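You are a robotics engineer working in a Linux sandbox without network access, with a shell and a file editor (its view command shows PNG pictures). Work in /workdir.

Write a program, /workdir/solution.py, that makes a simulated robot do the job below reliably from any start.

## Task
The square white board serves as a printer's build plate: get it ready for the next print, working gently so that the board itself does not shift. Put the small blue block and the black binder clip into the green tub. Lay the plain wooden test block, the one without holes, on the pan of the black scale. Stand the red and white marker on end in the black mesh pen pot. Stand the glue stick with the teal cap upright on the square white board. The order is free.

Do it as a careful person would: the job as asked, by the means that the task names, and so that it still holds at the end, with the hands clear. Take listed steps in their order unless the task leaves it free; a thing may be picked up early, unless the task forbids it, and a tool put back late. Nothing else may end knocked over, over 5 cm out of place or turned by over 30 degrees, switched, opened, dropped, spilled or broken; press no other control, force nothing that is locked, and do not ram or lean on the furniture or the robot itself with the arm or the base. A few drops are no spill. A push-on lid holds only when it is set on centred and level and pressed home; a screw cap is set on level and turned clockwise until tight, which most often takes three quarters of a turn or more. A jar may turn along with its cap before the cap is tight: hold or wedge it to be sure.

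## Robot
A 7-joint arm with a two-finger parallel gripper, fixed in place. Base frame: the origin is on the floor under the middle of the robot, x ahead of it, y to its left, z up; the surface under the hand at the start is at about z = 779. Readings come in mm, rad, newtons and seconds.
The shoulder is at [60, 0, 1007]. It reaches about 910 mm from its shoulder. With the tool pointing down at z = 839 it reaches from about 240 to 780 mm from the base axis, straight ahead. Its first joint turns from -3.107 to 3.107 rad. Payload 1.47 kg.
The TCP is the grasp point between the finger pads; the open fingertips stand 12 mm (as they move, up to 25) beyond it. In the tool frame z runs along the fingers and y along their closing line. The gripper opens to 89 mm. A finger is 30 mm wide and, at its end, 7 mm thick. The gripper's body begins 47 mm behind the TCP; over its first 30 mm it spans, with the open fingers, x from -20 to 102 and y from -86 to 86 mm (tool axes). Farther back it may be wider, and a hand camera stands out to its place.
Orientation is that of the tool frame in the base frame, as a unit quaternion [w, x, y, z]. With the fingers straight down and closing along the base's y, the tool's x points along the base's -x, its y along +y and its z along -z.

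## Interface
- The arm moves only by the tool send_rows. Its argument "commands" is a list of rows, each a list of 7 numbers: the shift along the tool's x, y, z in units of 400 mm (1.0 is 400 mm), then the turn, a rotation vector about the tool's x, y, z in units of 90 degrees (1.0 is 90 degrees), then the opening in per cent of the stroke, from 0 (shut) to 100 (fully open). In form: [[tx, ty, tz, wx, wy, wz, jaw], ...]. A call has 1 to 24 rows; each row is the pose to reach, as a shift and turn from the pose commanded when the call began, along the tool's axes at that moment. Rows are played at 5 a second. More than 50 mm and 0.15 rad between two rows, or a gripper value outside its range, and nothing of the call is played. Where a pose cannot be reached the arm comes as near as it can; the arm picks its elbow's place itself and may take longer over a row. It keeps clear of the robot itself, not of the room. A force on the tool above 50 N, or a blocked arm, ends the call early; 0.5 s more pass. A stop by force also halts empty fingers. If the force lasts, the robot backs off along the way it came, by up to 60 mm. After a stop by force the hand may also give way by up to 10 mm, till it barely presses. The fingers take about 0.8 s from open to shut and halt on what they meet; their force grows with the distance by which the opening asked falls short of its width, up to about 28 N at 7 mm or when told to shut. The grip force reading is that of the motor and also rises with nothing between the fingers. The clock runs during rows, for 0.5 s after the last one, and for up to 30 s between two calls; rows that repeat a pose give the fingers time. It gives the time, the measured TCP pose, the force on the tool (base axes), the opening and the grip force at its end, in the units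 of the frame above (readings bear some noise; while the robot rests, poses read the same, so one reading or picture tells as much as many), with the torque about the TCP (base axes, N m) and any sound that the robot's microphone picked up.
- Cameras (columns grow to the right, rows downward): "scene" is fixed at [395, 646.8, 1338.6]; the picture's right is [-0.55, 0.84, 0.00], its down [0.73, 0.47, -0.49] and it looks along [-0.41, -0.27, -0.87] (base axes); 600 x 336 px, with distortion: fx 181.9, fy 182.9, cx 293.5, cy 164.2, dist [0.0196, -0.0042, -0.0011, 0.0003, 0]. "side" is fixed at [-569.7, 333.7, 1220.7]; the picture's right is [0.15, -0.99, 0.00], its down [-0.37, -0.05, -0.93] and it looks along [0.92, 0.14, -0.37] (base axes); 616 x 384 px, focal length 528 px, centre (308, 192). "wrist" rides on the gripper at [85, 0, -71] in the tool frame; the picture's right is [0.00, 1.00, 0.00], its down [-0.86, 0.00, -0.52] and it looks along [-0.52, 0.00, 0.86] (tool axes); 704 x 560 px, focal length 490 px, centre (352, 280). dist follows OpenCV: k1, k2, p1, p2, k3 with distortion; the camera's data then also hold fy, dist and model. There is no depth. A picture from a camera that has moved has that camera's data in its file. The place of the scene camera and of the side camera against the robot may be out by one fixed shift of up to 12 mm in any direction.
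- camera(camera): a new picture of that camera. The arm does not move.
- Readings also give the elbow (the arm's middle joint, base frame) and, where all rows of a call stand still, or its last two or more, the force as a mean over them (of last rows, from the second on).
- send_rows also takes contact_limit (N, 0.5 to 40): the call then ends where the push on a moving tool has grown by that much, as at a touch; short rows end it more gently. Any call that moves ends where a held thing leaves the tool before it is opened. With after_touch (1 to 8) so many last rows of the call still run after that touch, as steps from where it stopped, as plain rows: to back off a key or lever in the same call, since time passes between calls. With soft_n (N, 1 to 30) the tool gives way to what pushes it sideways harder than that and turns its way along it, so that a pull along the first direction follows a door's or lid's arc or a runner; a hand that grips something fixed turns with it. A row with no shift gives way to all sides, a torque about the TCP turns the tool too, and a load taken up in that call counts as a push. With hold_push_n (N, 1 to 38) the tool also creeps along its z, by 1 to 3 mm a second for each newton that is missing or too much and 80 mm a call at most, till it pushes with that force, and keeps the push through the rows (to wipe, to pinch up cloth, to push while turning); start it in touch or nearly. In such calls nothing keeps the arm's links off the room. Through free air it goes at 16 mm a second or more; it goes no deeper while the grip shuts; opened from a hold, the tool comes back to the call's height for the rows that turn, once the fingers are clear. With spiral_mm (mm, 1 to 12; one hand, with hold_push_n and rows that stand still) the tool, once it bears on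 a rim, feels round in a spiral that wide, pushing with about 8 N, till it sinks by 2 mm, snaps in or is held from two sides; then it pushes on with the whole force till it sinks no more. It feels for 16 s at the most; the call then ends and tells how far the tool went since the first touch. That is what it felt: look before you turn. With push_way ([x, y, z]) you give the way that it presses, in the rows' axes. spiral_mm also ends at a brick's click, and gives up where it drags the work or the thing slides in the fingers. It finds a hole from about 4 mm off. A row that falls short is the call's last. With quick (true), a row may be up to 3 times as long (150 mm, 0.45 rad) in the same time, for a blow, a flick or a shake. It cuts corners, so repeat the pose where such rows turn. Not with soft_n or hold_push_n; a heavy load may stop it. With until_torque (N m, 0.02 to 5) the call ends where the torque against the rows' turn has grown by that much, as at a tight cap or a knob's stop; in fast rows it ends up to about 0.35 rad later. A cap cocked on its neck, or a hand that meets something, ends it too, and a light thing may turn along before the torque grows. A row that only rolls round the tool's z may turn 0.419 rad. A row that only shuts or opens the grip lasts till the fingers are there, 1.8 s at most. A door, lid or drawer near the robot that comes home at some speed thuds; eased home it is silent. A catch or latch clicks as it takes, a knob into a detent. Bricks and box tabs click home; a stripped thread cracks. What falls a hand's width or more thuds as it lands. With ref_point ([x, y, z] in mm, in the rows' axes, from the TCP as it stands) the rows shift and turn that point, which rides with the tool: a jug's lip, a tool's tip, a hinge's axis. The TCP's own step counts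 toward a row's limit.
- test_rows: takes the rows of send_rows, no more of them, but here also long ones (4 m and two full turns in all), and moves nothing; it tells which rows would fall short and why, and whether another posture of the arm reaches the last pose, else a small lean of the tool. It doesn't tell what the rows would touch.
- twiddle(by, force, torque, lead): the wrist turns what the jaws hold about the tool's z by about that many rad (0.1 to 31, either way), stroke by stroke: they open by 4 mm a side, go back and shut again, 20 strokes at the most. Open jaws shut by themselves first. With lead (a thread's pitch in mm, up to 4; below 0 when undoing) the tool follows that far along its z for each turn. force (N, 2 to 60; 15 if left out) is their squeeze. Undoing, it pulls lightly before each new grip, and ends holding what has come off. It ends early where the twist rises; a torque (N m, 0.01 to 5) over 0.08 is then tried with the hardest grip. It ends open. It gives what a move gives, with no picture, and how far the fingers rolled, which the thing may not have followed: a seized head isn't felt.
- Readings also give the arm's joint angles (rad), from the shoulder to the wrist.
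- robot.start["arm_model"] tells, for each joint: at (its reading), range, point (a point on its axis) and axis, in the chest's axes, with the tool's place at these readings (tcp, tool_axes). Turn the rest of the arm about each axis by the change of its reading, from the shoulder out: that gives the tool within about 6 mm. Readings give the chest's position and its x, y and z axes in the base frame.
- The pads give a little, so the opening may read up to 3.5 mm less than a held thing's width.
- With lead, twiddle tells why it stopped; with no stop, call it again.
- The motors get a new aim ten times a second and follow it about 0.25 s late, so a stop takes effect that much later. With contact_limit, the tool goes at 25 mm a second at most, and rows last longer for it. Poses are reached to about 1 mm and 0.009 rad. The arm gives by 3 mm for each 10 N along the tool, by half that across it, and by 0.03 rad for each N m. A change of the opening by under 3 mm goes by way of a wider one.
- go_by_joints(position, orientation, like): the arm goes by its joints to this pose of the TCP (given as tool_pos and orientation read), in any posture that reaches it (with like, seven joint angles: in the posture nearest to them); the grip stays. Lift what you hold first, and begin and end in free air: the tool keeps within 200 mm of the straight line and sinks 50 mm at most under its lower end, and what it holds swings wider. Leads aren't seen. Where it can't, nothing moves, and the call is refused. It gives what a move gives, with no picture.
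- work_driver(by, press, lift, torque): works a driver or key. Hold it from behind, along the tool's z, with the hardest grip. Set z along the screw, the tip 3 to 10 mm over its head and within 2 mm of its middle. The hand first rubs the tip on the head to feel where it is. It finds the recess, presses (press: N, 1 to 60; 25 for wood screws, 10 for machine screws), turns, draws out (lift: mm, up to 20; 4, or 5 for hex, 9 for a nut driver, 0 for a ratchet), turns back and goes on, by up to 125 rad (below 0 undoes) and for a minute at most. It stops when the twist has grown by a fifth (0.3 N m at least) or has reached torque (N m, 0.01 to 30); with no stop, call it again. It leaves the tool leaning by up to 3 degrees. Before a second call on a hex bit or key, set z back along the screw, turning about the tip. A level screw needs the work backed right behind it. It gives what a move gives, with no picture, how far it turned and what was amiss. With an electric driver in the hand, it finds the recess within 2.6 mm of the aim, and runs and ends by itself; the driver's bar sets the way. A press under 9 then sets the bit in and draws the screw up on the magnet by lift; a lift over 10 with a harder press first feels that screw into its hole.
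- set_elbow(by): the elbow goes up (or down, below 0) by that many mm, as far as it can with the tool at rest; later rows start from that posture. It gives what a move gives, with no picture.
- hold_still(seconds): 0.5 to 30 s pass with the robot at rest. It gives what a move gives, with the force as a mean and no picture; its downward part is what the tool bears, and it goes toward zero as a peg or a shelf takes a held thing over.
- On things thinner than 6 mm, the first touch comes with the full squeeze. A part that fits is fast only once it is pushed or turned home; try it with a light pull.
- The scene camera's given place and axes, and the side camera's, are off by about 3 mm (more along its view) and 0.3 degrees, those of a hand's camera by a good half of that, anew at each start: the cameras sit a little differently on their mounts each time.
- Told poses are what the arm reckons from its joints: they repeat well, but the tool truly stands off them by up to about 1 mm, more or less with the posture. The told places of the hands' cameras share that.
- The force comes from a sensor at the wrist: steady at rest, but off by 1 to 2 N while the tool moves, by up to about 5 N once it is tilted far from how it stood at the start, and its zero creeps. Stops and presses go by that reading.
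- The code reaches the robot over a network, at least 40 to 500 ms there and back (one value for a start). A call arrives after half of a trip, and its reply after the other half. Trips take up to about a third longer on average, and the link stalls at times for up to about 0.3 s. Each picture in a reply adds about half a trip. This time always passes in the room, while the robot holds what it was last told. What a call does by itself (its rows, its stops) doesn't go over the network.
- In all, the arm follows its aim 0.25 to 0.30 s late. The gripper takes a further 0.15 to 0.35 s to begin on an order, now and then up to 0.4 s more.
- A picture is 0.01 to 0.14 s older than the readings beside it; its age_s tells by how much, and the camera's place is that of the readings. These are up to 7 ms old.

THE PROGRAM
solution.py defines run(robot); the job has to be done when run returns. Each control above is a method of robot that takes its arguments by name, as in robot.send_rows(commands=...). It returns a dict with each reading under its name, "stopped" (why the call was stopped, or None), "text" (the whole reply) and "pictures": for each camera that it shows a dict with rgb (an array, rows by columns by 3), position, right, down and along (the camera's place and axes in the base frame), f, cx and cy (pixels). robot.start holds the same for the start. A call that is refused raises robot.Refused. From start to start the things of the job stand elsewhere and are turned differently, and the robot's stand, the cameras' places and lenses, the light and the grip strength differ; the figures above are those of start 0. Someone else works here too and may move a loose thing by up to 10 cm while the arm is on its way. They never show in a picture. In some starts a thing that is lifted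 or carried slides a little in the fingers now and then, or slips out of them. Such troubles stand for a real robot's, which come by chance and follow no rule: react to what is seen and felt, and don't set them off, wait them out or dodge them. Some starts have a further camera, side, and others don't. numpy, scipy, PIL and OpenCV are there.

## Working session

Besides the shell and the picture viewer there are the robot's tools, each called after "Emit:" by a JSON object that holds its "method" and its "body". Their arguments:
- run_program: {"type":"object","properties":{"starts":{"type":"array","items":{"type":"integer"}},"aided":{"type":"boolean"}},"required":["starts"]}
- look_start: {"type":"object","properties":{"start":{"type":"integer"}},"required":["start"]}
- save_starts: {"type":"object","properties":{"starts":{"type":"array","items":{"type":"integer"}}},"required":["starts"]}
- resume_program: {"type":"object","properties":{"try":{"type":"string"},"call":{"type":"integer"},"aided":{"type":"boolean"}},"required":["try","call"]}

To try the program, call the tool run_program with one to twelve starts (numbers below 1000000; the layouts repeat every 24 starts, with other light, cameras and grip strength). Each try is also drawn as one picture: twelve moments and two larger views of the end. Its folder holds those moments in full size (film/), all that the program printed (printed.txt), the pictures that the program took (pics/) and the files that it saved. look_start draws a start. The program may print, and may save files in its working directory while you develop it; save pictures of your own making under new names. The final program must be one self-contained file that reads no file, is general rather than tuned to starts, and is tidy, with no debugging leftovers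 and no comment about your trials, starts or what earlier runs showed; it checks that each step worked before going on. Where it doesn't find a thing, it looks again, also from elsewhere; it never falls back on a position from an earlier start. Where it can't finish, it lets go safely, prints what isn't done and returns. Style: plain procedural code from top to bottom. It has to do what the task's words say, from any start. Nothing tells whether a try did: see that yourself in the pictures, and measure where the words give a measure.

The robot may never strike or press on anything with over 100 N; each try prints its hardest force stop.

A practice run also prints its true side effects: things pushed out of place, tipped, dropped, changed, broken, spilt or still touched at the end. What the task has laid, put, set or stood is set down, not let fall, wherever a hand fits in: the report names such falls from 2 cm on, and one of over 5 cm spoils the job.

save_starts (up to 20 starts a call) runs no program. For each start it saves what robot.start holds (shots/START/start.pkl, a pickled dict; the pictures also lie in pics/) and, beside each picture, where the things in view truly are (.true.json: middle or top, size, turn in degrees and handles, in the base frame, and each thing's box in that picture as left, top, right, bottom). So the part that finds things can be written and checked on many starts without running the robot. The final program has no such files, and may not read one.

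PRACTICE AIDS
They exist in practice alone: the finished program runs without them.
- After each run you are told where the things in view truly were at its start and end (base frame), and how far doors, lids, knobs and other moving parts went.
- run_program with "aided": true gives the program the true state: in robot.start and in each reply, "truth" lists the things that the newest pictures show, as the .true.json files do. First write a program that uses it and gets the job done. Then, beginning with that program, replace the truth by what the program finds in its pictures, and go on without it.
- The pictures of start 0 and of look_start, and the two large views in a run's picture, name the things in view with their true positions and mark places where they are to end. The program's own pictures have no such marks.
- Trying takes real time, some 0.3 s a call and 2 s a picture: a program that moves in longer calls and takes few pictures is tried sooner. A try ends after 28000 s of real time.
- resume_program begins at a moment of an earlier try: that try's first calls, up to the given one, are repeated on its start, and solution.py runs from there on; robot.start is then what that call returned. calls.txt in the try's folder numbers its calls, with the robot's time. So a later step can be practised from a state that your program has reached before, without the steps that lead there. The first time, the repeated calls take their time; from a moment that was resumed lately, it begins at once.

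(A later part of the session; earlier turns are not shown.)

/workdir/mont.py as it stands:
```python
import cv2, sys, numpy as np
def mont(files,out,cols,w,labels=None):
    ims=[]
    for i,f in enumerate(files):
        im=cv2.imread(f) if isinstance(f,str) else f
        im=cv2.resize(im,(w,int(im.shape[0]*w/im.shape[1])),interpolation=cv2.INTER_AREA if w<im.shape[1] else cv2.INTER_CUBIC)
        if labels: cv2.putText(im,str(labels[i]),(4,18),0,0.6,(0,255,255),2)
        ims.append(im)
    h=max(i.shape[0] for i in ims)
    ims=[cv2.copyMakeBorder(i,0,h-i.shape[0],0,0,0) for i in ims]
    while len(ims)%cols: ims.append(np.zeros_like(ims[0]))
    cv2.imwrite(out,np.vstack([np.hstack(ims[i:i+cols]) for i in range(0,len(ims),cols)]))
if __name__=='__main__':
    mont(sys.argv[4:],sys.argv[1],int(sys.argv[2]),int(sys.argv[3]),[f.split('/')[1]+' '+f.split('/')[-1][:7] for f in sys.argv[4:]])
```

Emit:
{"method": "run_program", "body": {"starts": [249,250,251,252,253,254,255,256,257,258,259,260]}}

```text
start 249: the program ran to its end; ended at 443 s after 332 calls; force stops 0; side effects: none; picture: runs/038_start249/film.png
truly, at the start (base frame, mm): small block eraser middle [520.0, 240.0, 789.0], turned -90.0 degrees; small parts tub middle [346.0, 443.0, 787.0], turned 102.0 degrees; binder clip middle [582.0, 271.0, 793.0], turned -43.0 degrees; wooden stop block middle [680.0, 210.0, 793.0], turned -90.0 degrees; kitchen scale pan top [698.0, 440.0, 778.0], turned -90.0 degrees; marker pen middle [506.0, 98.0, 794.0], turned -66.0 degrees; pen pot top [509.0, -87.0, 783.0], turned 134.0 degrees; glue stick middle [728.0, -182.0, 827.0], turned 111.0 degrees; square work board middle [612.0, 149.0, 782.0], turned -89.0 degrees; steel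 ruler middle [403.0, 179.0, 780.0], turned -90.0 degrees; kitchen scale tare button middle [594.0, 385.0, 779.0], slid to -0.0 (shut 0.0, open 2.0); sticky note middle [600.0, 148.0, 785.0], turned -84.0 degrees; sharpener rotor middle [423.0, 641.0, 874.0], turned to -0.0 degrees (shut 0.0, open 360.0); small barrel plug middle [414.0, 587.0, 781.0], turned -6.0 degrees; electric pencil sharpener middle [423.0, 641.0, 840.0], turned -96.0 degrees; shavings bin middle [410.0, 653.0, 859.0], turned -96.0 degrees
truly, at the end (base frame, mm): small block eraser middle [338.0, 472.0, 768.0], turned -77.0 degrees; small parts tub middle [346.0, 443.0, 787.0], turned 102.0 degrees; binder clip middle [346.0, 437.0, 772.0], turned -77.0 degrees; wooden stop block middle [698.0, 440.0, 786.0], turned -105.0 degrees; kitchen scale pan top [698.0, 440.0, 778.0], turned -90.0 degrees; marker pen middle [503.0, -90.0, 850.0], turned 40.0 degrees; pen pot top [509.0, -87.0, 783.0], turned 134.0 degrees; glue stick middle [545.0, 130.0, 833.0], turned 143.0 degrees; square work board middle [612.0, 149.0, 782.0], turned -89.0 degrees; pen pot middle [509.0, -87.0, 828.0], turned 134.0 degrees; sticky note middle [600.0, 148.0, 785.0], turned -84.0 degrees; steel ruler middle [403.0, 179.0, 780.0], turned -90.0 degrees; thick cable connector middle [584.0, -224.0, 788.0], turned 27.0 degrees; unsharpened pencil middle [847.0, 79.0, 820.0], turned -171.0 degrees; unsharpened pencil middle [850.0, 113.0, 820.0], turned -171.0 degrees; unsharpened pencil middle [848.0, 145.0, 820.0], turned -171.0 degrees
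truly, parts that move: kitchen scale tare button slides from 0 (shut) to 2 (open) mm: -0 at the start, -0 to -0 on the way, -0 at the end; sharpener rotor turns from 0 (shut) to 360 (open) degrees: -0 at the start, -0 to -0 on the way, -0 at the end; bin handle turns from 0 (shut) to 150 (open) degrees: -0 at the start, -0 to -0 on the way, -0 at the end

start 250: the program ran to its end; ended at 425 s after 319 calls; force stops 0; side effects: none; picture: runs/038_start250/film.png
truly, at the start (base frame, mm): small block eraser middle [520.0, 240.0, 789.0], turned -90.0 degrees; small parts tub middle [358.0, 426.0, 787.0], turned -143.0 degrees; binder clip middle [505.0, 32.0, 793.0], turned 149.0 degrees; wooden stop block middle [680.0, 210.0, 793.0], turned -90.0 degrees; kitchen scale pan top [698.0, 440.0, 778.0], turned -90.0 degrees; marker pen middle [629.0, 58.0, 794.0], turned 36.0 degrees; pen pot top [370.0, -60.0, 783.0], turned 59.0 degrees; glue stick middle [840.0, -135.0, 827.0], turned -179.0 degrees; square work board middle [612.0, 149.0, 782.0], turned -89.0 degrees; steel ruler middle [403.0, 179.0, 780.0], turned -90.0 degrees; sharpener rotor middle [423.0, 641.0, 874.0], turned to -0.0 degrees (shut 0.0, open 360.0)
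truly, at the end (base frame, mm): small block eraser middle [383.0, 444.0, 768.0], turned 37.0 degrees; small parts tub middle [358.0, 426.0, 787.0], turned -143.0 degrees; binder clip middle [352.0, 422.0, 772.0], turned 37.0 degrees; wooden stop block middle [699.0, 439.0, 786.0], turned -105.0 degrees; kitchen scale pan top [698.0, 440.0, 778.0], turned -90.0 degrees; marker pen middle [371.0, -51.0, 850.0], turned -94.0 degrees; pen pot top [370.0, -60.0, 783.0], turned 59.0 degrees; glue stick middle [546.0, 130.0, 833.0], turned -152.0 degrees; square work board middle [612.0, 149.0, 782.0], turned -89.0 degrees; sticky note middle [600.0, 148.0, 785.0], turned -84.0 degrees; pen pot middle [370.0, -60.0, 828.0], turned 59.0 degrees; steel ruler middle [403.0, 179.0, 780.0], turned -90.0 degrees; thick cable connector middle [584.0, -224.0, 788.0], turned 27.0 degrees; unsharpened pencil middle [847.0, 79.0, 820.0], turned -171.0 degrees; unsharpened pencil middle [850.0, 113.0, 820.0], turned -171.0 degrees; unsharpened pencil middle [848.0, 145.0, 820.0], turned -171.0 degrees
truly, parts that move: sharpener rotor turns from 0 (shut) to 360 (open) degrees: -0 at the start, -0 to -0 on the way, -0 at the end; kitchen scale tare button slides from 0 (shut) to 2 (open) mm: -0 at the start, -0 to -0 on the way, -0 at the end

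start 251: the program ran to its end; ended at 416 s after 305 calls; force stops 0; side effects: none; picture: runs/038_start251/film.png
truly, at the start (base frame, mm): small block eraser middle [198.0, 537.0, 789.0], turned -45.0 degrees; small parts tub middle [24.0, 640.0, 787.0], turned -141.0 degrees; binder clip middle [239.0, 586.0, 793.0], turned 0.0 degrees; wooden stop block middle [332.0, 629.0, 793.0], turned -45.0 degrees; kitchen scale pan top [182.0, 805.0, 778.0], turned -45.0 degrees; marker pen middle [366.0, 441.0, 794.0], turned 72.0 degrees; pen pot top [569.0, 395.0, 783.0], turned -32.0 degrees; glue stick middle [655.0, 477.0, 827.0], turned 140.0 degrees; square work board middle [327.0, 538.0, 782.0], turned -44.0 degrees; steel ruler middle [158.0, 412.0, 780.0], turned -44.0 degrees; electric pencil sharpener middle [-154.0, 752.0, 840.0], turned -51.0 degrees; shavings bin middle [-173.0, 752.0, 859.0], turned -51.0 degrees; kitchen scale tare button middle [148.0, 692.0, 779.0], slid to -0.0 (shut 0.0, open 2.0)
truly, at the end (base frame, mm): small block eraser middle [4.0, 621.0, 768.0], turned -140.0 degrees; small parts tub middle [25.0, 639.0, 787.0], turned -141.0 degrees; binder clip middle [30.0, 645.0, 772.0], turned 40.0 degrees; wooden stop block middle [184.0, 805.0, 786.0], turned -75.0 degrees; kitchen scale pan top [182.0, 805.0, 778.0], turned -45.0 degrees; marker pen middle [565.0, 389.0, 850.0], turned 65.0 degrees; pen pot top [569.0, 396.0, 783.0], turned -32.0 degrees; glue stick middle [369.0, 510.0, 833.0], turned 160.0 degrees; square work board middle [327.0, 538.0, 782.0], turned -44.0 degrees; pen pot middle [569.0, 396.0, 828.0], turned -32.0 degrees; sticky note middle [319.0, 529.0, 785.0], turned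 -39.0 degrees; unsharpened pencil middle [543.0, 655.0, 820.0], turned -126.0 degrees; unsharpened pencil middle [521.0, 682.0, 820.0], turned -126.0 degrees; unsharpened pencil middle [496.0, 702.0, 820.0], turned -126.0 degrees; thick cable connector middle [571.0, 255.0, 788.0], turned 72.0 degrees; unsharpened pencil middle [474.0, 724.0, 820.0], turned -126.0 degrees
truly, parts that move: kitchen scale tare button slides from 0 (shut) to 2 (open) mm: -0 at the start, -0 to -0 on the way, -0 at the end; bin handle turns from 0 (shut) to 150 (open) degrees: -0 at the start, -0 to -0 on the way, -0 at the end

start 252: the program ran to its end; ended at 476 s after 378 calls; force stops 0; side effects: none; picture: runs/038_start252/film.png
truly, at the start (base frame, mm): small block eraser middle [470.0, 290.0, 789.0], turned -90.0 degrees; small parts tub middle [369.0, 497.0, 787.0], turned -160.0 degrees; binder clip middle [439.0, 206.0, 793.0], turned 129.0 degrees; wooden stop block middle [630.0, 260.0, 793.0], turned -90.0 degrees; kitchen scale pan top [648.0, 490.0, 778.0], turned -90.0 degrees; marker pen middle [508.0, 100.0, 794.0], turned 34.0 degrees; pen pot top [316.0, -71.0, 783.0], turned 139.0 degrees; glue stick middle [671.0, -87.0, 827.0], turned 78.0 degrees; square work board middle [562.0, 199.0, 782.0], turned -89.0 degrees; pen pot middle [316.0, -71.0, 828.0], turned 139.0 degrees; thick cable connector middle [534.0, -174.0, 788.0], turned 27.0 degrees; thick black cable middle [333.0, -181.0, 753.0]; thin lead connector middle [551.0, -271.0, 784.0], turned 30.0 degrees; thin black lead middle [323.0, -303.0, 727.0]; grey lead connector middle [704.0, -258.0, 786.0], turned -153.0 degrees; plastic film roll middle [451.0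, -451.0, 790.0]
truly, at the end (base frame, mm): small block eraser middle [396.0, 505.0, 768.0], turned -160.0 degrees; small parts tub middle [369.0, 497.0, 787.0], turned -160.0 degrees; binder clip middle [363.0, 496.0, 772.0], turned 20.0 degrees; wooden stop block middle [648.0, 489.0, 786.0], turned -105.0 degrees; kitchen scale pan top [648.0, 490.0, 778.0], turned -90.0 degrees; marker pen middle [310.0, -77.0, 850.0], turned 69.0 degrees; pen pot top [316.0, -71.0, 783.0], turned 139.0 degrees; glue stick middle [574.0, 139.0, 833.0], turned 101.0 degrees; square work board middle [562.0, 199.0, 782.0], turned -89.0 degrees; sticky note middle [550.0, 198.0, 785.0], turned -84.0 degrees; unsharpened pencil middle [797.0, 129.0, 820.0], turned -171.0 degrees; unsharpened pencil middle [800.0, 163.0, 820.0], turned -171.0 degrees; thick cable connector middle [534.0, -174.0, 788.0], turned 27.0 degrees; unsharpened pencil middle [798.0, 195.0, 820.0], turned -171.0 degrees; pen pot middle [316.0, -71.0, 828.0], turned 139.0 degrees; unsharpened pencil middle [797.0, 226.0, 820.0], turned -171.0 degrees
truly, parts that move: kitchen scale tare button slides from 0 (shut) to 2 (open) mm: -0 at the start, -0 to -0 on the way, -0 at the end; bin handle turns from 0 (shut) to 150 (open) degrees: -0 at the start, -0 to -0 on the way, -0 at the end

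start 253: the program ran to its end; ended at 415 s after 325 calls; force stops 0; side effects: none; picture: runs/038_start253/film.png
truly, at the start (base frame, mm): small block eraser middle [268.0, 538.0, 789.0], turned -45.0 degrees; small parts tub middle [8.0, 598.0, 787.0], turned 0.0 degrees; binder clip middle [378.0, 395.0, 793.0], turned 64.0 degrees; wooden stop block middle [403.0, 629.0, 793.0], turned -45.0 degrees; kitchen scale pan top [253.0, 805.0, 778.0], turned -45.0 degrees; marker pen middle [504.0, 496.0, 794.0], turned -144.0 degrees; pen pot top [373.0, 211.0, 783.0], turned -51.0 degrees; glue stick middle [468.0, 156.0, 827.0], turned 63.0 degrees; square work board middle [398.0, 538.0, 782.0], turned -44.0 degrees; pen pot middle [373.0, 211.0, 828.0], turned -51.0 degrees; steel ruler middle [229.0, 412.0, 780.0], turned -44.0 degrees; thick black cable middle [505.0, 108.0, 753.0]; thick cable connector middle [642.0, 255.0, 788.0], turned 72.0 degrees; sticky note middle [390.0, 529.0, 785.0], turned -39.0 degrees; thin lead connector middle [722.0, 199.0, 784.0], turned 75.0 degrees
truly, at the end (base frame, mm): small block eraser middle [-22.0, 597.0, 768.0], turned 0.0 degrees; small parts tub middle [8.0, 598.0, 787.0], turned 0.0 degrees; binder clip middle [14.0, 597.0, 772.0], turned 179.0 degrees; wooden stop block middle [252.0, 804.0, 786.0], turned -90.0 degrees; kitchen scale pan top [253.0, 805.0, 778.0], turned -45.0 degrees; marker pen middle [369.0, 216.0, 850.0], turned -50.0 degrees; pen pot top [373.0, 211.0, 783.0], turned -51.0 degrees; glue stick middle [344.0, 477.0, 833.0], turned 103.0 degrees; square work board middle [398.0, 538.0, 782.0], turned -44.0 degrees; sticky note middle [390.0, 529.0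, 785.0], turned -39.0 degrees; pen pot middle [373.0, 211.0, 828.0], turned -51.0 degrees; steel ruler middle [229.0, 412.0, 780.0], turned -44.0 degrees; thick cable connector middle [642.0, 255.0, 788.0], turned 72.0 degrees; unsharpened pencil middle [614.0, 655.0, 820.0], turned -126.0 degrees; unsharpened pencil middle [591.0, 682.0, 820.0], turned -126.0 degrees; unsharpened pencil middle [567.0, 702.0, 820.0], turned -126.0 degrees
truly, parts that move: kitchen scale tare button slides from 0 (shut) to 2 (open) mm: -0 at the start, -0 to -0 on the way, -0 at the end

start 254: the program ran to its end; ended at 395 s after 317 calls; force stops 0; side effects: none; picture: runs/038_start254/film.png
truly, at the start (base frame, mm): small block eraser middle [233.0, 573.0, 789.0], turned -45.0 degrees; small parts tub middle [-2.0, 581.0, 787.0], turned -118.0 degrees; binder clip middle [387.0, 432.0, 793.0], turned 175.0 degrees; wooden stop block middle [367.0, 665.0, 793.0], turned -45.0 degrees; kitchen scale pan top [217.0, 840.0, 778.0], turned -45.0 degrees; marker pen middle [476.0, 560.0, 794.0], turned 14.0 degrees; pen pot top [529.0, 392.0, 783.0], turned -144.0 degrees; glue stick middle [644.0, 398.0, 827.0], turned 120.0 degrees; square work board middle [362.0, 573.0, 782.0], turned -44.0 degrees; pen pot middle [529.0, 392.0, 828.0], turned -144.0 degrees; thick cable connector middle [607.0, 291.0, 788.0], turned 72.0 degrees; thick black cable middle [470.0, 144.0, 753.0]; steel ruler middle [194.0, 447.0, 780.0], turned -44.0 degrees; sticky note middle [355.0, 564.0, 785.0], turned -39.0 degrees
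truly, at the end (base frame, mm): small block eraser middle [-15.0, 556.0, 768.0], turned -119.0 degrees; small parts tub middle [-2.0, 581.0, 787.0], turned -118.0 degrees; binder clip middle [5.0, 585.0, 772.0], turned 61.0 degrees; wooden stop block middle [220.0, 841.0, 786.0], turned -105.0 degrees; kitchen scale pan top [217.0, 840.0, 778.0], turned -45.0 degrees; marker pen middle [529.0, 386.0, 850.0], turned 100.0 degrees; pen pot top [529.0, 392.0, 783.0], turned -144.0 degrees; glue stick middle [298.0, 523.0, 833.0], turned 135.0 degrees; square work board middle [362.0, 573.0, 782.0], turned -44.0 degrees; sticky note middle [355.0, 564.0, 785.0], turned -39.0 degrees; pen pot middle [529.0, 392.0, 828.0], turned -144.0 degrees; steel ruler middle [194.0, 447.0, 780.0], turned -44.0 degrees; unsharpened pencil middle [578.0, 690.0, 820.0], turned -126.0 degrees; unsharpened pencil middle [556.0, 717.0, 820.0], turned -126.0 degrees; unsharpened pencil middle [532.0, 737.0, 820.0], turned -126.0 degrees; thick cable connector middle [607.0, 291.0, 788.0], turned 72.0 degrees
truly, parts that move: kitchen scale tare button slides from 0 (shut) to 2 (open) mm: -0 at the start, -0 to -0 on the way, -0 at the end

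start 255: the program ran to its end; ended at 545 s after 451 calls; force stops 0; side effects: none; picture: runs/038_start255/film.png
truly, at the start (base frame, mm): small block eraser middle [520.0, 240.0, 789.0], turned -90.0 degrees; small parts tub middle [358.0, 466.0, 787.0], turned -14.0 degrees; binder clip middle [490.0, 116.0, 793.0], turned 9.0 degrees; wooden stop block middle [680.0, 210.0, 793.0], turned -90.0 degrees; kitchen scale pan top [698.0, 440.0, 778.0], turned -90.0 degrees; marker pen middle [533.0, 28.0, 794.0], turned -150.0 degrees; pen pot top [370.0, -128.0, 783.0], turned -89.0 degrees; glue stick middle [721.0, -92.0, 827.0], turned 171.0 degrees; square work board middle [612.0, 149.0, 782.0], turned -89.0 degrees; steel ruler middle [403.0, 179.0, 780.0], turned -90.0 degrees; pen pot middle [370.0, -128.0, 828.0], turned -89.0 degrees; sticky note middle [600.0, 148.0, 785.0], turned -84.0 degrees
truly, at the end (base frame, mm): small block eraser middle [330.0, 472.0, 768.0], turned -13.0 degrees; small parts tub middle [358.0, 466.0, 787.0], turned -14.0 degrees; binder clip middle [364.0, 463.0, 772.0], turned -14.0 degrees; wooden stop block middle [698.0, 439.0, 786.0], turned -106.0 degrees; kitchen scale pan top [698.0, 440.0, 778.0], turned -90.0 degrees; marker pen middle [337.0, -68.0, 789.0], turned 2.0 degrees; pen pot top [370.0, -128.0, 783.0], turned -89.0 degrees; glue stick middle [609.0, 84.0, 833.0], turned -172.0 degrees; square work board middle [612.0, 149.0, 782.0], turned -89.0 degrees; sticky note middle [600.0, 148.0, 785.0], turned -84.0 degrees; thick cable connector middle [584.0, -224.0, 788.0], turned 27.0 degrees; pen pot middle [370.0, -128.0, 828.0], turned -89.0 degrees; unsharpened pencil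 middle [847.0, 79.0, 820.0], turned -171.0 degrees; unsharpened pencil middle [850.0, 113.0, 820.0], turned -171.0 degrees; unsharpened pencil middle [848.0, 145.0, 820.0], turned -171.0 degrees; steel ruler middle [403.0, 179.0, 780.0], turned -90.0 degrees
truly, parts that move: sharpener rotor turns from 0 (shut) to 360 (open) degrees: -0 at the start, -0 to -0 on the way, -0 at the end; kitchen scale tare button slides from 0 (shut) to 2 (open) mm: -0 at the start, -0 to -0 on the way, -0 at the end; bin handle turns from 0 (shut) to 150 (open) degrees: -0 at the start, -0 to -0 on the way, -0 at the end
Not done: the marker is not in the pen pot

start 256: the program ran to its end; ended at 395 s after 322 calls; force stops 0; side effects: none; picture: runs/038_start256/film.png
truly, at the start (base frame, mm): small block eraser middle [570.0, 240.0, 789.0], turned -90.0 degrees; small parts tub middle [532.0, 442.0, 787.0], turned -94.0 degrees; binder clip middle [643.0, 238.0, 793.0], turned -9.0 degrees; wooden stop block middle [730.0, 210.0, 793.0], turned -90.0 degrees; kitchen scale pan top [748.0, 440.0, 778.0], turned -90.0 degrees; marker pen middle [726.0, 47.0, 794.0], turned -149.0 degrees; pen pot top [443.0, -48.0, 783.0], turned -166.0 degrees; glue stick middle [543.0, -171.0, 827.0], turned -130.0 degrees; square work board middle [662.0, 149.0, 782.0], turned -89.0 degrees; shavings bin middle [460.0, 653.0, 859.0], turned -96.0 degrees; electric pencil sharpener middle [473.0, 641.0, 840.0], turned -96.0 degrees; small barrel plug middle [464.0, 587.0, 781.0], turned -6.0 degrees
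truly, at the end (base frame, mm): small block eraser middle [533.0, 470.0, 768.0], turned -94.0 degrees; small parts tub middle [532.0, 442.0, 787.0], turned -94.0 degrees; binder clip middle [531.0, 434.0, 772.0], turned 86.0 degrees; wooden stop block middle [747.0, 438.0, 786.0], turned -121.0 degrees; kitchen scale pan top [748.0, 440.0, 778.0], turned -90.0 degrees; marker pen middle [438.0, -51.0, 850.0], turned 37.0 degrees; pen pot top [443.0, -48.0, 783.0], turned -166.0 degrees; glue stick middle [625.0, 85.0, 833.0], turned -98.0 degrees; square work board middle [662.0, 149.0, 782.0], turned -89.0 degrees; pen pot middle [443.0, -48.0, 828.0], turned -166.0 degrees; sticky note middle [650.0, 148.0, 785.0], turned -84.0 degrees; thick cable connector middle [634.0, -224.0, 788.0], turned 27.0 degrees; steel ruler middle [453.0, 179.0, 780.0], turned -90.0 degrees; unsharpened pencil middle [897.0, 79.0, 820.0], turned -171.0 degrees; unsharpened pencil middle [900.0, 113.0, 820.0], turned -171.0 degrees; unsharpened pencil middle [898.0, 145.0, 820.0], turned -171.0 degrees
truly, parts that move: kitchen scale tare button slides from 0 (shut) to 2 (open) mm: -0 at the start, -0 to -0 on the way, -0 at the end

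start 257: the program ran to its end; ended at 448 s after 309 calls; force stops 0; side effects: none; picture: runs/038_start257/film.png
truly, at the start (base frame, mm): small block eraser middle [268.0, 538.0, 789.0], turned -45.0 degrees; small parts tub middle [6.0, 590.0, 787.0], turned 97.0 degrees; binder clip middle [343.0, 572.0, 793.0], turned 170.0 degrees; wooden stop block middle [403.0, 629.0, 793.0], turned -45.0 degrees; kitchen scale pan top [253.0, 805.0, 778.0], turned -45.0 degrees; marker pen middle [416.0, 425.0, 794.0], turned 11.0 degrees; pen pot top [484.0, 194.0, 783.0], turned 50.0 degrees; glue stick middle [665.0, 470.0, 827.0], turned -29.0 degrees; square work board middle [398.0, 538.0, 782.0], turned -44.0 degrees; steel ruler middle [229.0, 412.0, 780.0], turned -44.0 degrees; sticky note middle [390.0, 529.0, 785.0], turned -39.0 degrees; kitchen scale tare button middle [218.0, 692.0, 779.0], slid to -0.0 (shut 0.0, open 2.0)
truly, at the end (base frame, mm): small block eraser middle [3.0, 619.0, 768.0], turned -84.0 degrees; small parts tub middle [6.0, 591.0, 787.0], turned 97.0 degrees; binder clip middle [8.0, 584.0, 772.0], turned 96.0 degrees; wooden stop block middle [253.0, 806.0, 786.0], turned -105.0 degrees; kitchen scale pan top [253.0, 805.0, 778.0], turned -45.0 degrees; marker pen middle [483.0, 187.0, 850.0], turned 85.0 degrees; pen pot top [484.0, 194.0, 783.0], turned 50.0 degrees; glue stick middle [376.0, 473.0, 833.0], turned -6.0 degrees; square work board middle [398.0, 538.0, 782.0], turned -44.0 degrees; sticky note middle [390.0, 529.0, 785.0], turned -39.0 degrees; pen pot middle [484.0, 194.0, 828.0], turned 50.0 degrees; steel ruler middle [229.0, 412.0, 780.0], turned -44.0 degrees; thick cable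 connector middle [642.0, 255.0, 788.0], turned 72.0 degrees; unsharpened pencil middle [614.0, 655.0, 820.0], turned -126.0 degrees; unsharpened pencil middle [591.0, 682.0, 820.0], turned -126.0 degrees; unsharpened pencil middle [567.0, 702.0, 820.0], turned -126.0 degrees
truly, parts that move: kitchen scale tare button slides from 0 (shut) to 2 (open) mm: -0 at the start, -0 to -0 on the way, -0 at the end; clamp lever turns from -3 (shut) to 75 (open) degrees: -3 at the start, -3 to -3 on the way, -3 at the end

start 258: the program ran to its end; ended at 595 s after 358 calls; force stops 0; side effects: none; picture: runs/038_start258/film.png
truly, at the start (base frame, mm): small block eraser middle [470.0, 290.0, 789.0], turned -90.0 degrees; small parts tub middle [422.0, 466.0, 787.0], turned 31.0 degrees; binder clip middle [628.0, 88.0, 793.0], turned -176.0 degrees; wooden stop block middle [630.0, 260.0, 793.0], turned -90.0 degrees; kitchen scale pan top [648.0, 490.0, 778.0], turned -90.0 degrees; marker pen middle [468.0, 84.0, 794.0], turned -166.0 degrees; pen pot top [471.0, -31.0, 783.0], turned -103.0 degrees; glue stick middle [627.0, -9.0, 827.0], turned 110.0 degrees; square work board middle [562.0, 199.0, 782.0], turned -89.0 degrees; steel ruler middle [353.0, 229.0, 780.0], turned -90.0 degrees; sharpener rotor middle [373.0, 691.0, 874.0], turned to -0.0 degrees (shut 0.0, open 360.0); small barrel plug middle [364.0, 637.0, 781.0], turned -6.0 degrees
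truly, at the end (base frame, mm): small block eraser middle [410.0, 443.0, 768.0], turned -54.0 degrees; small parts tub middle [421.0, 466.0, 787.0], turned 31.0 degrees; binder clip middle [425.0, 473.0, 772.0], turned -148.0 degrees; wooden stop block middle [648.0, 489.0, 786.0], turned -105.0 degrees; kitchen scale pan top [648.0, 490.0, 778.0], turned -90.0 degrees; marker pen middle [464.0, -36.0, 850.0], turned 56.0 degrees; pen pot top [471.0, -31.0, 783.0], turned -103.0 degrees; glue stick middle [554.0, 132.0, 833.0], turned 126.0 degrees; square work board middle [562.0, 199.0, 782.0], turned -89.0 degrees; pen pot middle [471.0, -31.0, 828.0], turned -103.0 degrees; sticky note middle [550.0, 198.0, 785.0], turned -84.0 degrees; thick cable connector middle [534.0, -174.0, 788.0], turned 27.0 degrees; unsharpened pencil middle [797.0, 129.0, 820.0], turned -171.0 degrees; unsharpened pencil middle [800.0, 163.0, 820.0], turned -171.0 degrees; unsharpened pencil middle [798.0, 195.0, 820.0], turned -171.0 degrees; unsharpened pencil middle [797.0, 226.0, 820.0], turned -171.0 degrees
truly, parts that move: sharpener rotor turns from 0 (shut) to 360 (open) degrees: -0 at the start, -0 to -0 on the way, -0 at the end; kitchen scale tare button slides from 0 (shut) to 2 (open) mm: -0 at the start, -0 to -0 on the way, -0 at the end; bin handle turns from 0 (shut) to 150 (open) degrees: -0 at the start, -0 to -0 on the way, -0 at the end

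start 259: the program ran to its end; ended at 467 s after 369 calls; force stops 0; side effects: none; picture: runs/038_start259/film.png
truly, at the start (base frame, mm): small block eraser middle [520.0, 240.0, 789.0], turned -90.0 degrees; small parts tub middle [369.0, 440.0, 787.0], turned 88.0 degrees; binder clip middle [512.0, 22.0, 793.0], turned 123.0 degrees; wooden stop block middle [680.0, 210.0, 793.0], turned -90.0 degrees; kitchen scale pan top [698.0, 440.0, 778.0], turned -90.0 degrees; marker pen middle [641.0, 51.0, 794.0], turned -95.0 degrees; pen pot top [529.0, -114.0, 783.0], turned 96.0 degrees; glue stick middle [622.0, -177.0, 827.0], turned -174.0 degrees; square work board middle [612.0, 149.0, 782.0], turned -89.0 degrees; electric pencil sharpener middle [423.0, 641.0, 840.0], turned -96.0 degrees; shavings bin middle [410.0, 653.0, 859.0], turned -96.0 degrees; small barrel plug middle [414.0, 587.0, 781.0], turned -6.0 degrees; steel ruler middle [403.0, 179.0, 780.0], turned -90.0 degrees; kitchen scale tare button middle [594.0, 385.0, 779.0], slid to -0.0 (shut 0.0, open 2.0)
truly, at the end (base frame, mm): small block eraser middle [370.0, 470.0, 768.0], turned -92.0 degrees; small parts tub middle [369.0, 440.0, 787.0], turned 88.0 degrees; binder clip middle [369.0, 432.0, 772.0], turned 88.0 degrees; wooden stop block middle [699.0, 440.0, 786.0], turned -105.0 degrees; kitchen scale pan top [698.0, 440.0, 778.0], turned -90.0 degrees; marker pen middle [521.0, -117.0, 850.0], turned 40.0 degrees; pen pot top [529.0, -114.0, 783.0], turned 96.0 degrees; glue stick middle [608.0, 85.0, 833.0], turned -151.0 degrees; square work board middle [611.0, 149.0, 782.0], turned -89.0 degrees; pen pot middle [529.0, -114.0, 828.0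], turned 96.0 degrees; sticky note middle [600.0, 148.0, 785.0], turned -84.0 degrees; thick cable connector middle [584.0, -224.0, 788.0], turned 27.0 degrees; unsharpened pencil middle [847.0, 79.0, 820.0], turned -171.0 degrees; unsharpened pencil middle [850.0, 113.0, 820.0], turned -171.0 degrees; unsharpened pencil middle [848.0, 145.0, 820.0], turned -171.0 degrees; steel ruler middle [403.0, 179.0, 780.0], turned -90.0 degrees
truly, parts that move: kitchen scale tare button slides from 0 (shut) to 2 (open) mm: -0 at the start, -0 to -0 on the way, -0 at the end

start 260: the program ran to its end; ended at 449 s after 353 calls; force stops 0; side effects: none; picture: runs/038_start260/film.png
truly, at the start (base frame, mm): small block eraser middle [570.0, 240.0, 789.0], turned -90.0 degrees; small parts tub middle [404.0, 476.0, 787.0], turned -93.0 degrees; binder clip middle [628.0, 219.0, 793.0], turned -19.0 degrees; wooden stop block middle [730.0, 210.0, 793.0], turned -90.0 degrees; kitchen scale pan top [748.0, 440.0, 778.0], turned -90.0 degrees; marker pen middle [683.0, 19.0, 794.0], turned -15.0 degrees; pen pot top [418.0, -43.0, 783.0], turned 1.0 degrees; glue stick middle [634.0, -103.0, 827.0], turned -169.0 degrees; square work board middle [662.0, 149.0, 782.0], turned -89.0 degrees; steel ruler middle [453.0, 179.0, 780.0], turned -90.0 degrees; pen pot middle [418.0, -43.0, 828.0], turned 1.0 degrees; sticky note middle [650.0, 148.0, 785.0], turned -84.0 degrees
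truly, at the end (base frame, mm): small block eraser middle [406.0, 505.0, 768.0], turned -92.0 degrees; small parts tub middle [404.0, 476.0, 787.0], turned -92.0 degrees; binder clip middle [404.0, 469.0, 772.0], turned 88.0 degrees; wooden stop block middle [748.0, 439.0, 786.0], turned -120.0 degrees; kitchen scale pan top [748.0, 440.0, 778.0], turned -90.0 degrees; marker pen middle [412.0, -49.0, 850.0], turned 71.0 degrees; pen pot top [418.0, -43.0, 783.0], turned 1.0 degrees; glue stick middle [656.0, 88.0, 833.0], turned -154.0 degrees; square work board middle [662.0, 149.0, 782.0], turned -89.0 degrees; sticky note middle [650.0, 148.0, 785.0], turned -84.0 degrees; pen pot middle [418.0, -43.0, 828.0], turned 1.0 degrees; thick cable connector middle [634.0, -224.0, 788.0], turned 27.0 degrees; unsharpened pencil middle [897.0, 79.0, 820.0], turned -171.0 degrees; unsharpened pencil middle [900.0, 113.0, 820.0], turned -171.0 degrees; unsharpened pencil middle [898.0, 145.0, 820.0], turned -171.0 degrees; steel ruler middle [453.0, 179.0, 780.0], turned -90.0 degrees
truly, parts that move: sharpener rotor turns from 0 (shut) to 360 (open) degrees: -0 at the start, -0 to -0 on the way, -0 at the end; kitchen scale tare button slides from 0 (shut) to 2 (open) mm: -0 at the start, -0 to -0 on the way, -0 at the end; bin handle turns from 0 (shut) to 150 (open) degrees: -0 at the start, -0 to -0 on the way, -0 at the end; clamp lever turns from -3 (shut) to 75 (open) degrees: -3 at the start, -3 to -3 on the way, -3 at the end
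```

```bash
cd /workdir && ls runs | tail -20 && ls runs/038_start255 && cat runs/038_start255/printed.txt && wc -l runs/038_start255/calls.txt && cat lst.py pic.py
```

```text
036_start242
036_start243
036_start244
036_start245
036_start246
036_start247
036_start248
037_start242
038_start249
038_start250
038_start251
038_start252
038_start253
038_start254
038_start255
038_start256
038_start257
038_start258
038_start259
038_start260
calls.txt
film
film.png
pics
printed.txt
solution.py
Not done: the marker is not in the pen pot
451 runs/038_start255/calls.txt
"""lst.py run x y r: pictures aimed near a spot"""
import glob,json,sys,numpy as np
d='runs/'+sys.argv[1]; xy=np.array(sys.argv[2:4],float); r=float(sys.argv[4])
fs=sorted(glob.glob(d+'/pics/*_wrist.json'),key=lambda f:int(f.split('/')[-1].split('_')[0]))
cam=[l.split() for l in open(d+'/calls.txt') if 'camera' in l]
for k,f in enumerate(fs):
    j=json.load(open(f)); p=np.array(j['position']);a=np.array(j['along']); s=p+a*(790-p[2])/a[2]
    if k and np.linalg.norm(s[:2]-xy)<r: print(f'{k}(#{cam[k-1][0]} z{p[2]:.0f} {s[0]:.0f},{s[1]:.0f})',end=' ')
print()
"""pic.py cols width run:k,k,k ... -> v/a.jpg (gamma brightened, optional :crop)"""
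import sys,glob,cv2,numpy as np
from mont import mont
ims=[];lab=[]
for a in sys.argv[3:]:
    d,ks,*crop=a.split(':'); fs=sorted(glob.glob(f'runs/{d}/pics/*_wrist.png'),key=lambda f:int(f.split('/')[-1].split('_')[0]))
    for k in ks.split(','):
        im=cv2.imread(fs[int(k)])
        if crop: h=int(crop[0]); im=im[280-h*4//5:280+h*4//5,352-h:352+h]
        ims.append(np.uint8(255*(im/255)**.75)); lab.append(d[4:]+' '+k)
mont(ims,'v/a.jpg',int(sys.argv[1]),int(sys.argv[2]),lab)
```

View /workdir/runs/038_start255/film.png

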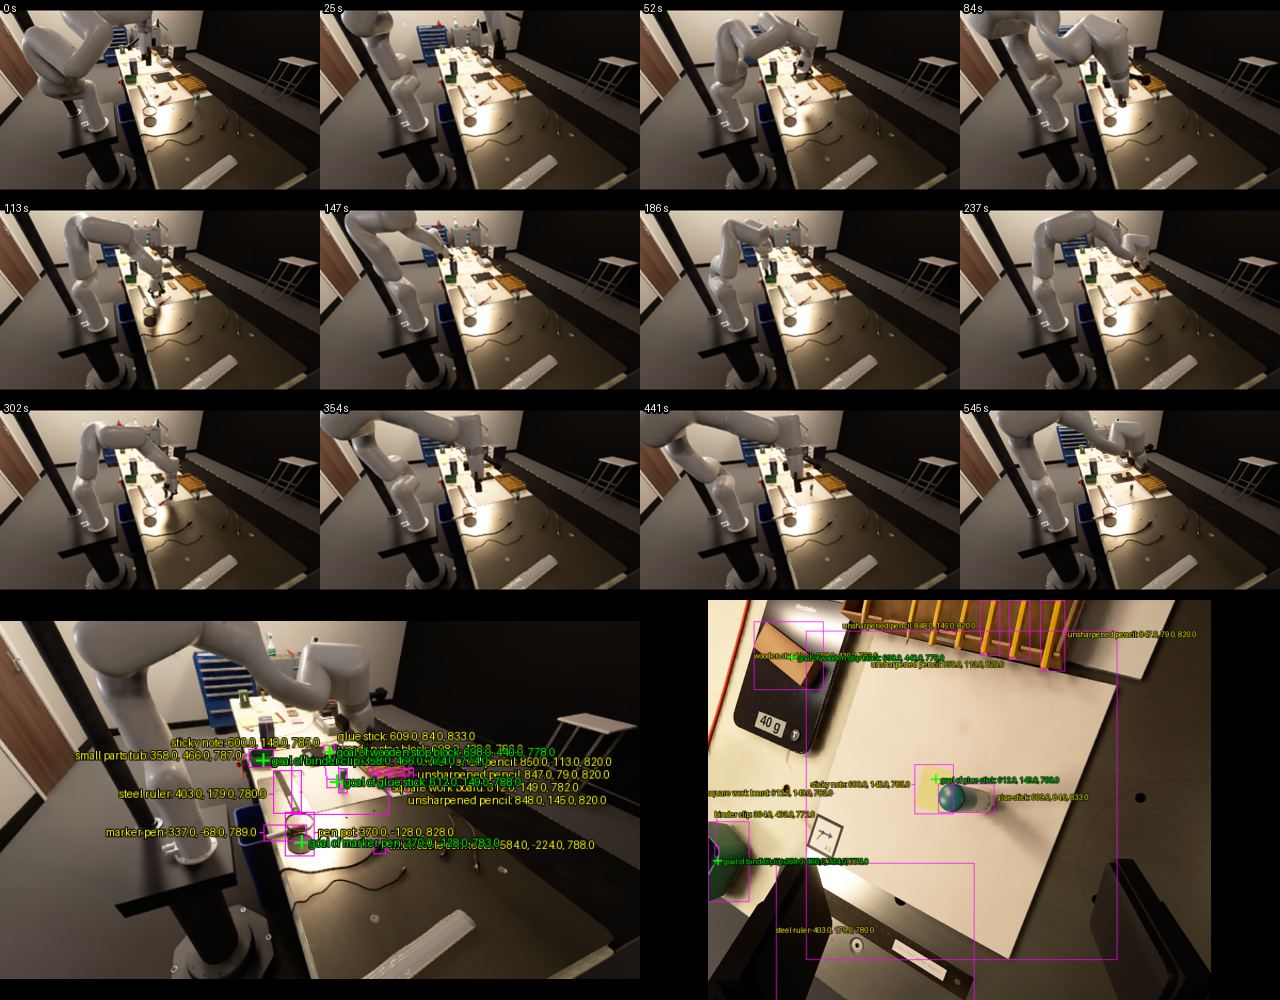

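```bash
cd /workdir && python lst.py 038_start255 350 -90 140; head -30 runs/038_start255/calls.txt | cut -c1-160; grep -n -i -E "left|stop|thud" runs/038_start255/calls.txt | cut -c1-220 | head -40
```

```text
6(#22 z1288 403,-147) 14(#52 z1128 351,-118) 15(#55 z1129 356,-104) 53(#201 z1127 351,-120) 54(#204 z1129 357,-103) 60(#230 z1128 352,-119) 61(#233 z1128 357,-103) 62(#236 z1128 351,-120) 63(#239 z1127 356,-105) 64(#242 z1128 342,-134) 65(#247 z1127 330,-112) 66(#250 z1128 351,-120) 67(#253 z1129 357,-105) 68(#256 z1146 362,-99) 69(#259 z1147 367,-76) 70(#262 z1128 352,-120) 71(#265 z1128 358,-103) 72(#268 z1087 334,-67) 73(#271 z1088 337,-68) 74(#274 z1087 334,-67) 94(#340 z1128 351,-121) 95(#343 z1128 356,-105) 96(#346 z1127 350,-118) 97(#349 z1128 356,-107) 98(#352 z1130 344,-132) 99(#355 z1127 331,-111) 102(#364 z1129 351,-118) 103(#367 z1129 355,-103) 104(#370 z1088 335,-68) 105(#373 z1086 336,-67) 106(#376 z1088 338,-67) 107(#379 z1128 349,-120) 108(#382 z1128 357,-106) 109(#385 z1088 336,-67) 110(#388 z1088 335,-70) 111(#391 z1088 335,-66) 124(#430 z1128 350,-120) 125(#433 z1128 357,-104) 126(#436 z1128 350,-120) 127(#439 z1128 355,-105) 128(#442 z1128 343,-134) 129(#445 z1127 329,-111) 
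1 0.1 s test_rows
2 5.5 s send_rows
3 5.6 s test_rows
4 7.6 s send_rows
5 7.7 s camera
6 7.8 s test_rows
7 11.2 s send_rows
8 11.3 s camera
9 11.4 s test_rows
10 14.7 s send_rows
11 14.7 s camera
12 14.9 s test_rows
13 18.1 s send_rows
14 18.2 s camera
15 18.3 s test_rows
16 21.5 s send_rows
17 21.6 s camera
18 22.5 s send_rows
19 24.6 s go_by_joints
20 24.7 s test_rows
21 26.5 s send_rows
22 26.6 s camera
23 26.7 s test_rows
24 29.7 s send_rows
25 29.8 s camera
26 29.9 s test_rows
27 33.0 s send_rows
28 33.0 s camera
29 33.2 s test_rows
30 36.0 s send_rows
```

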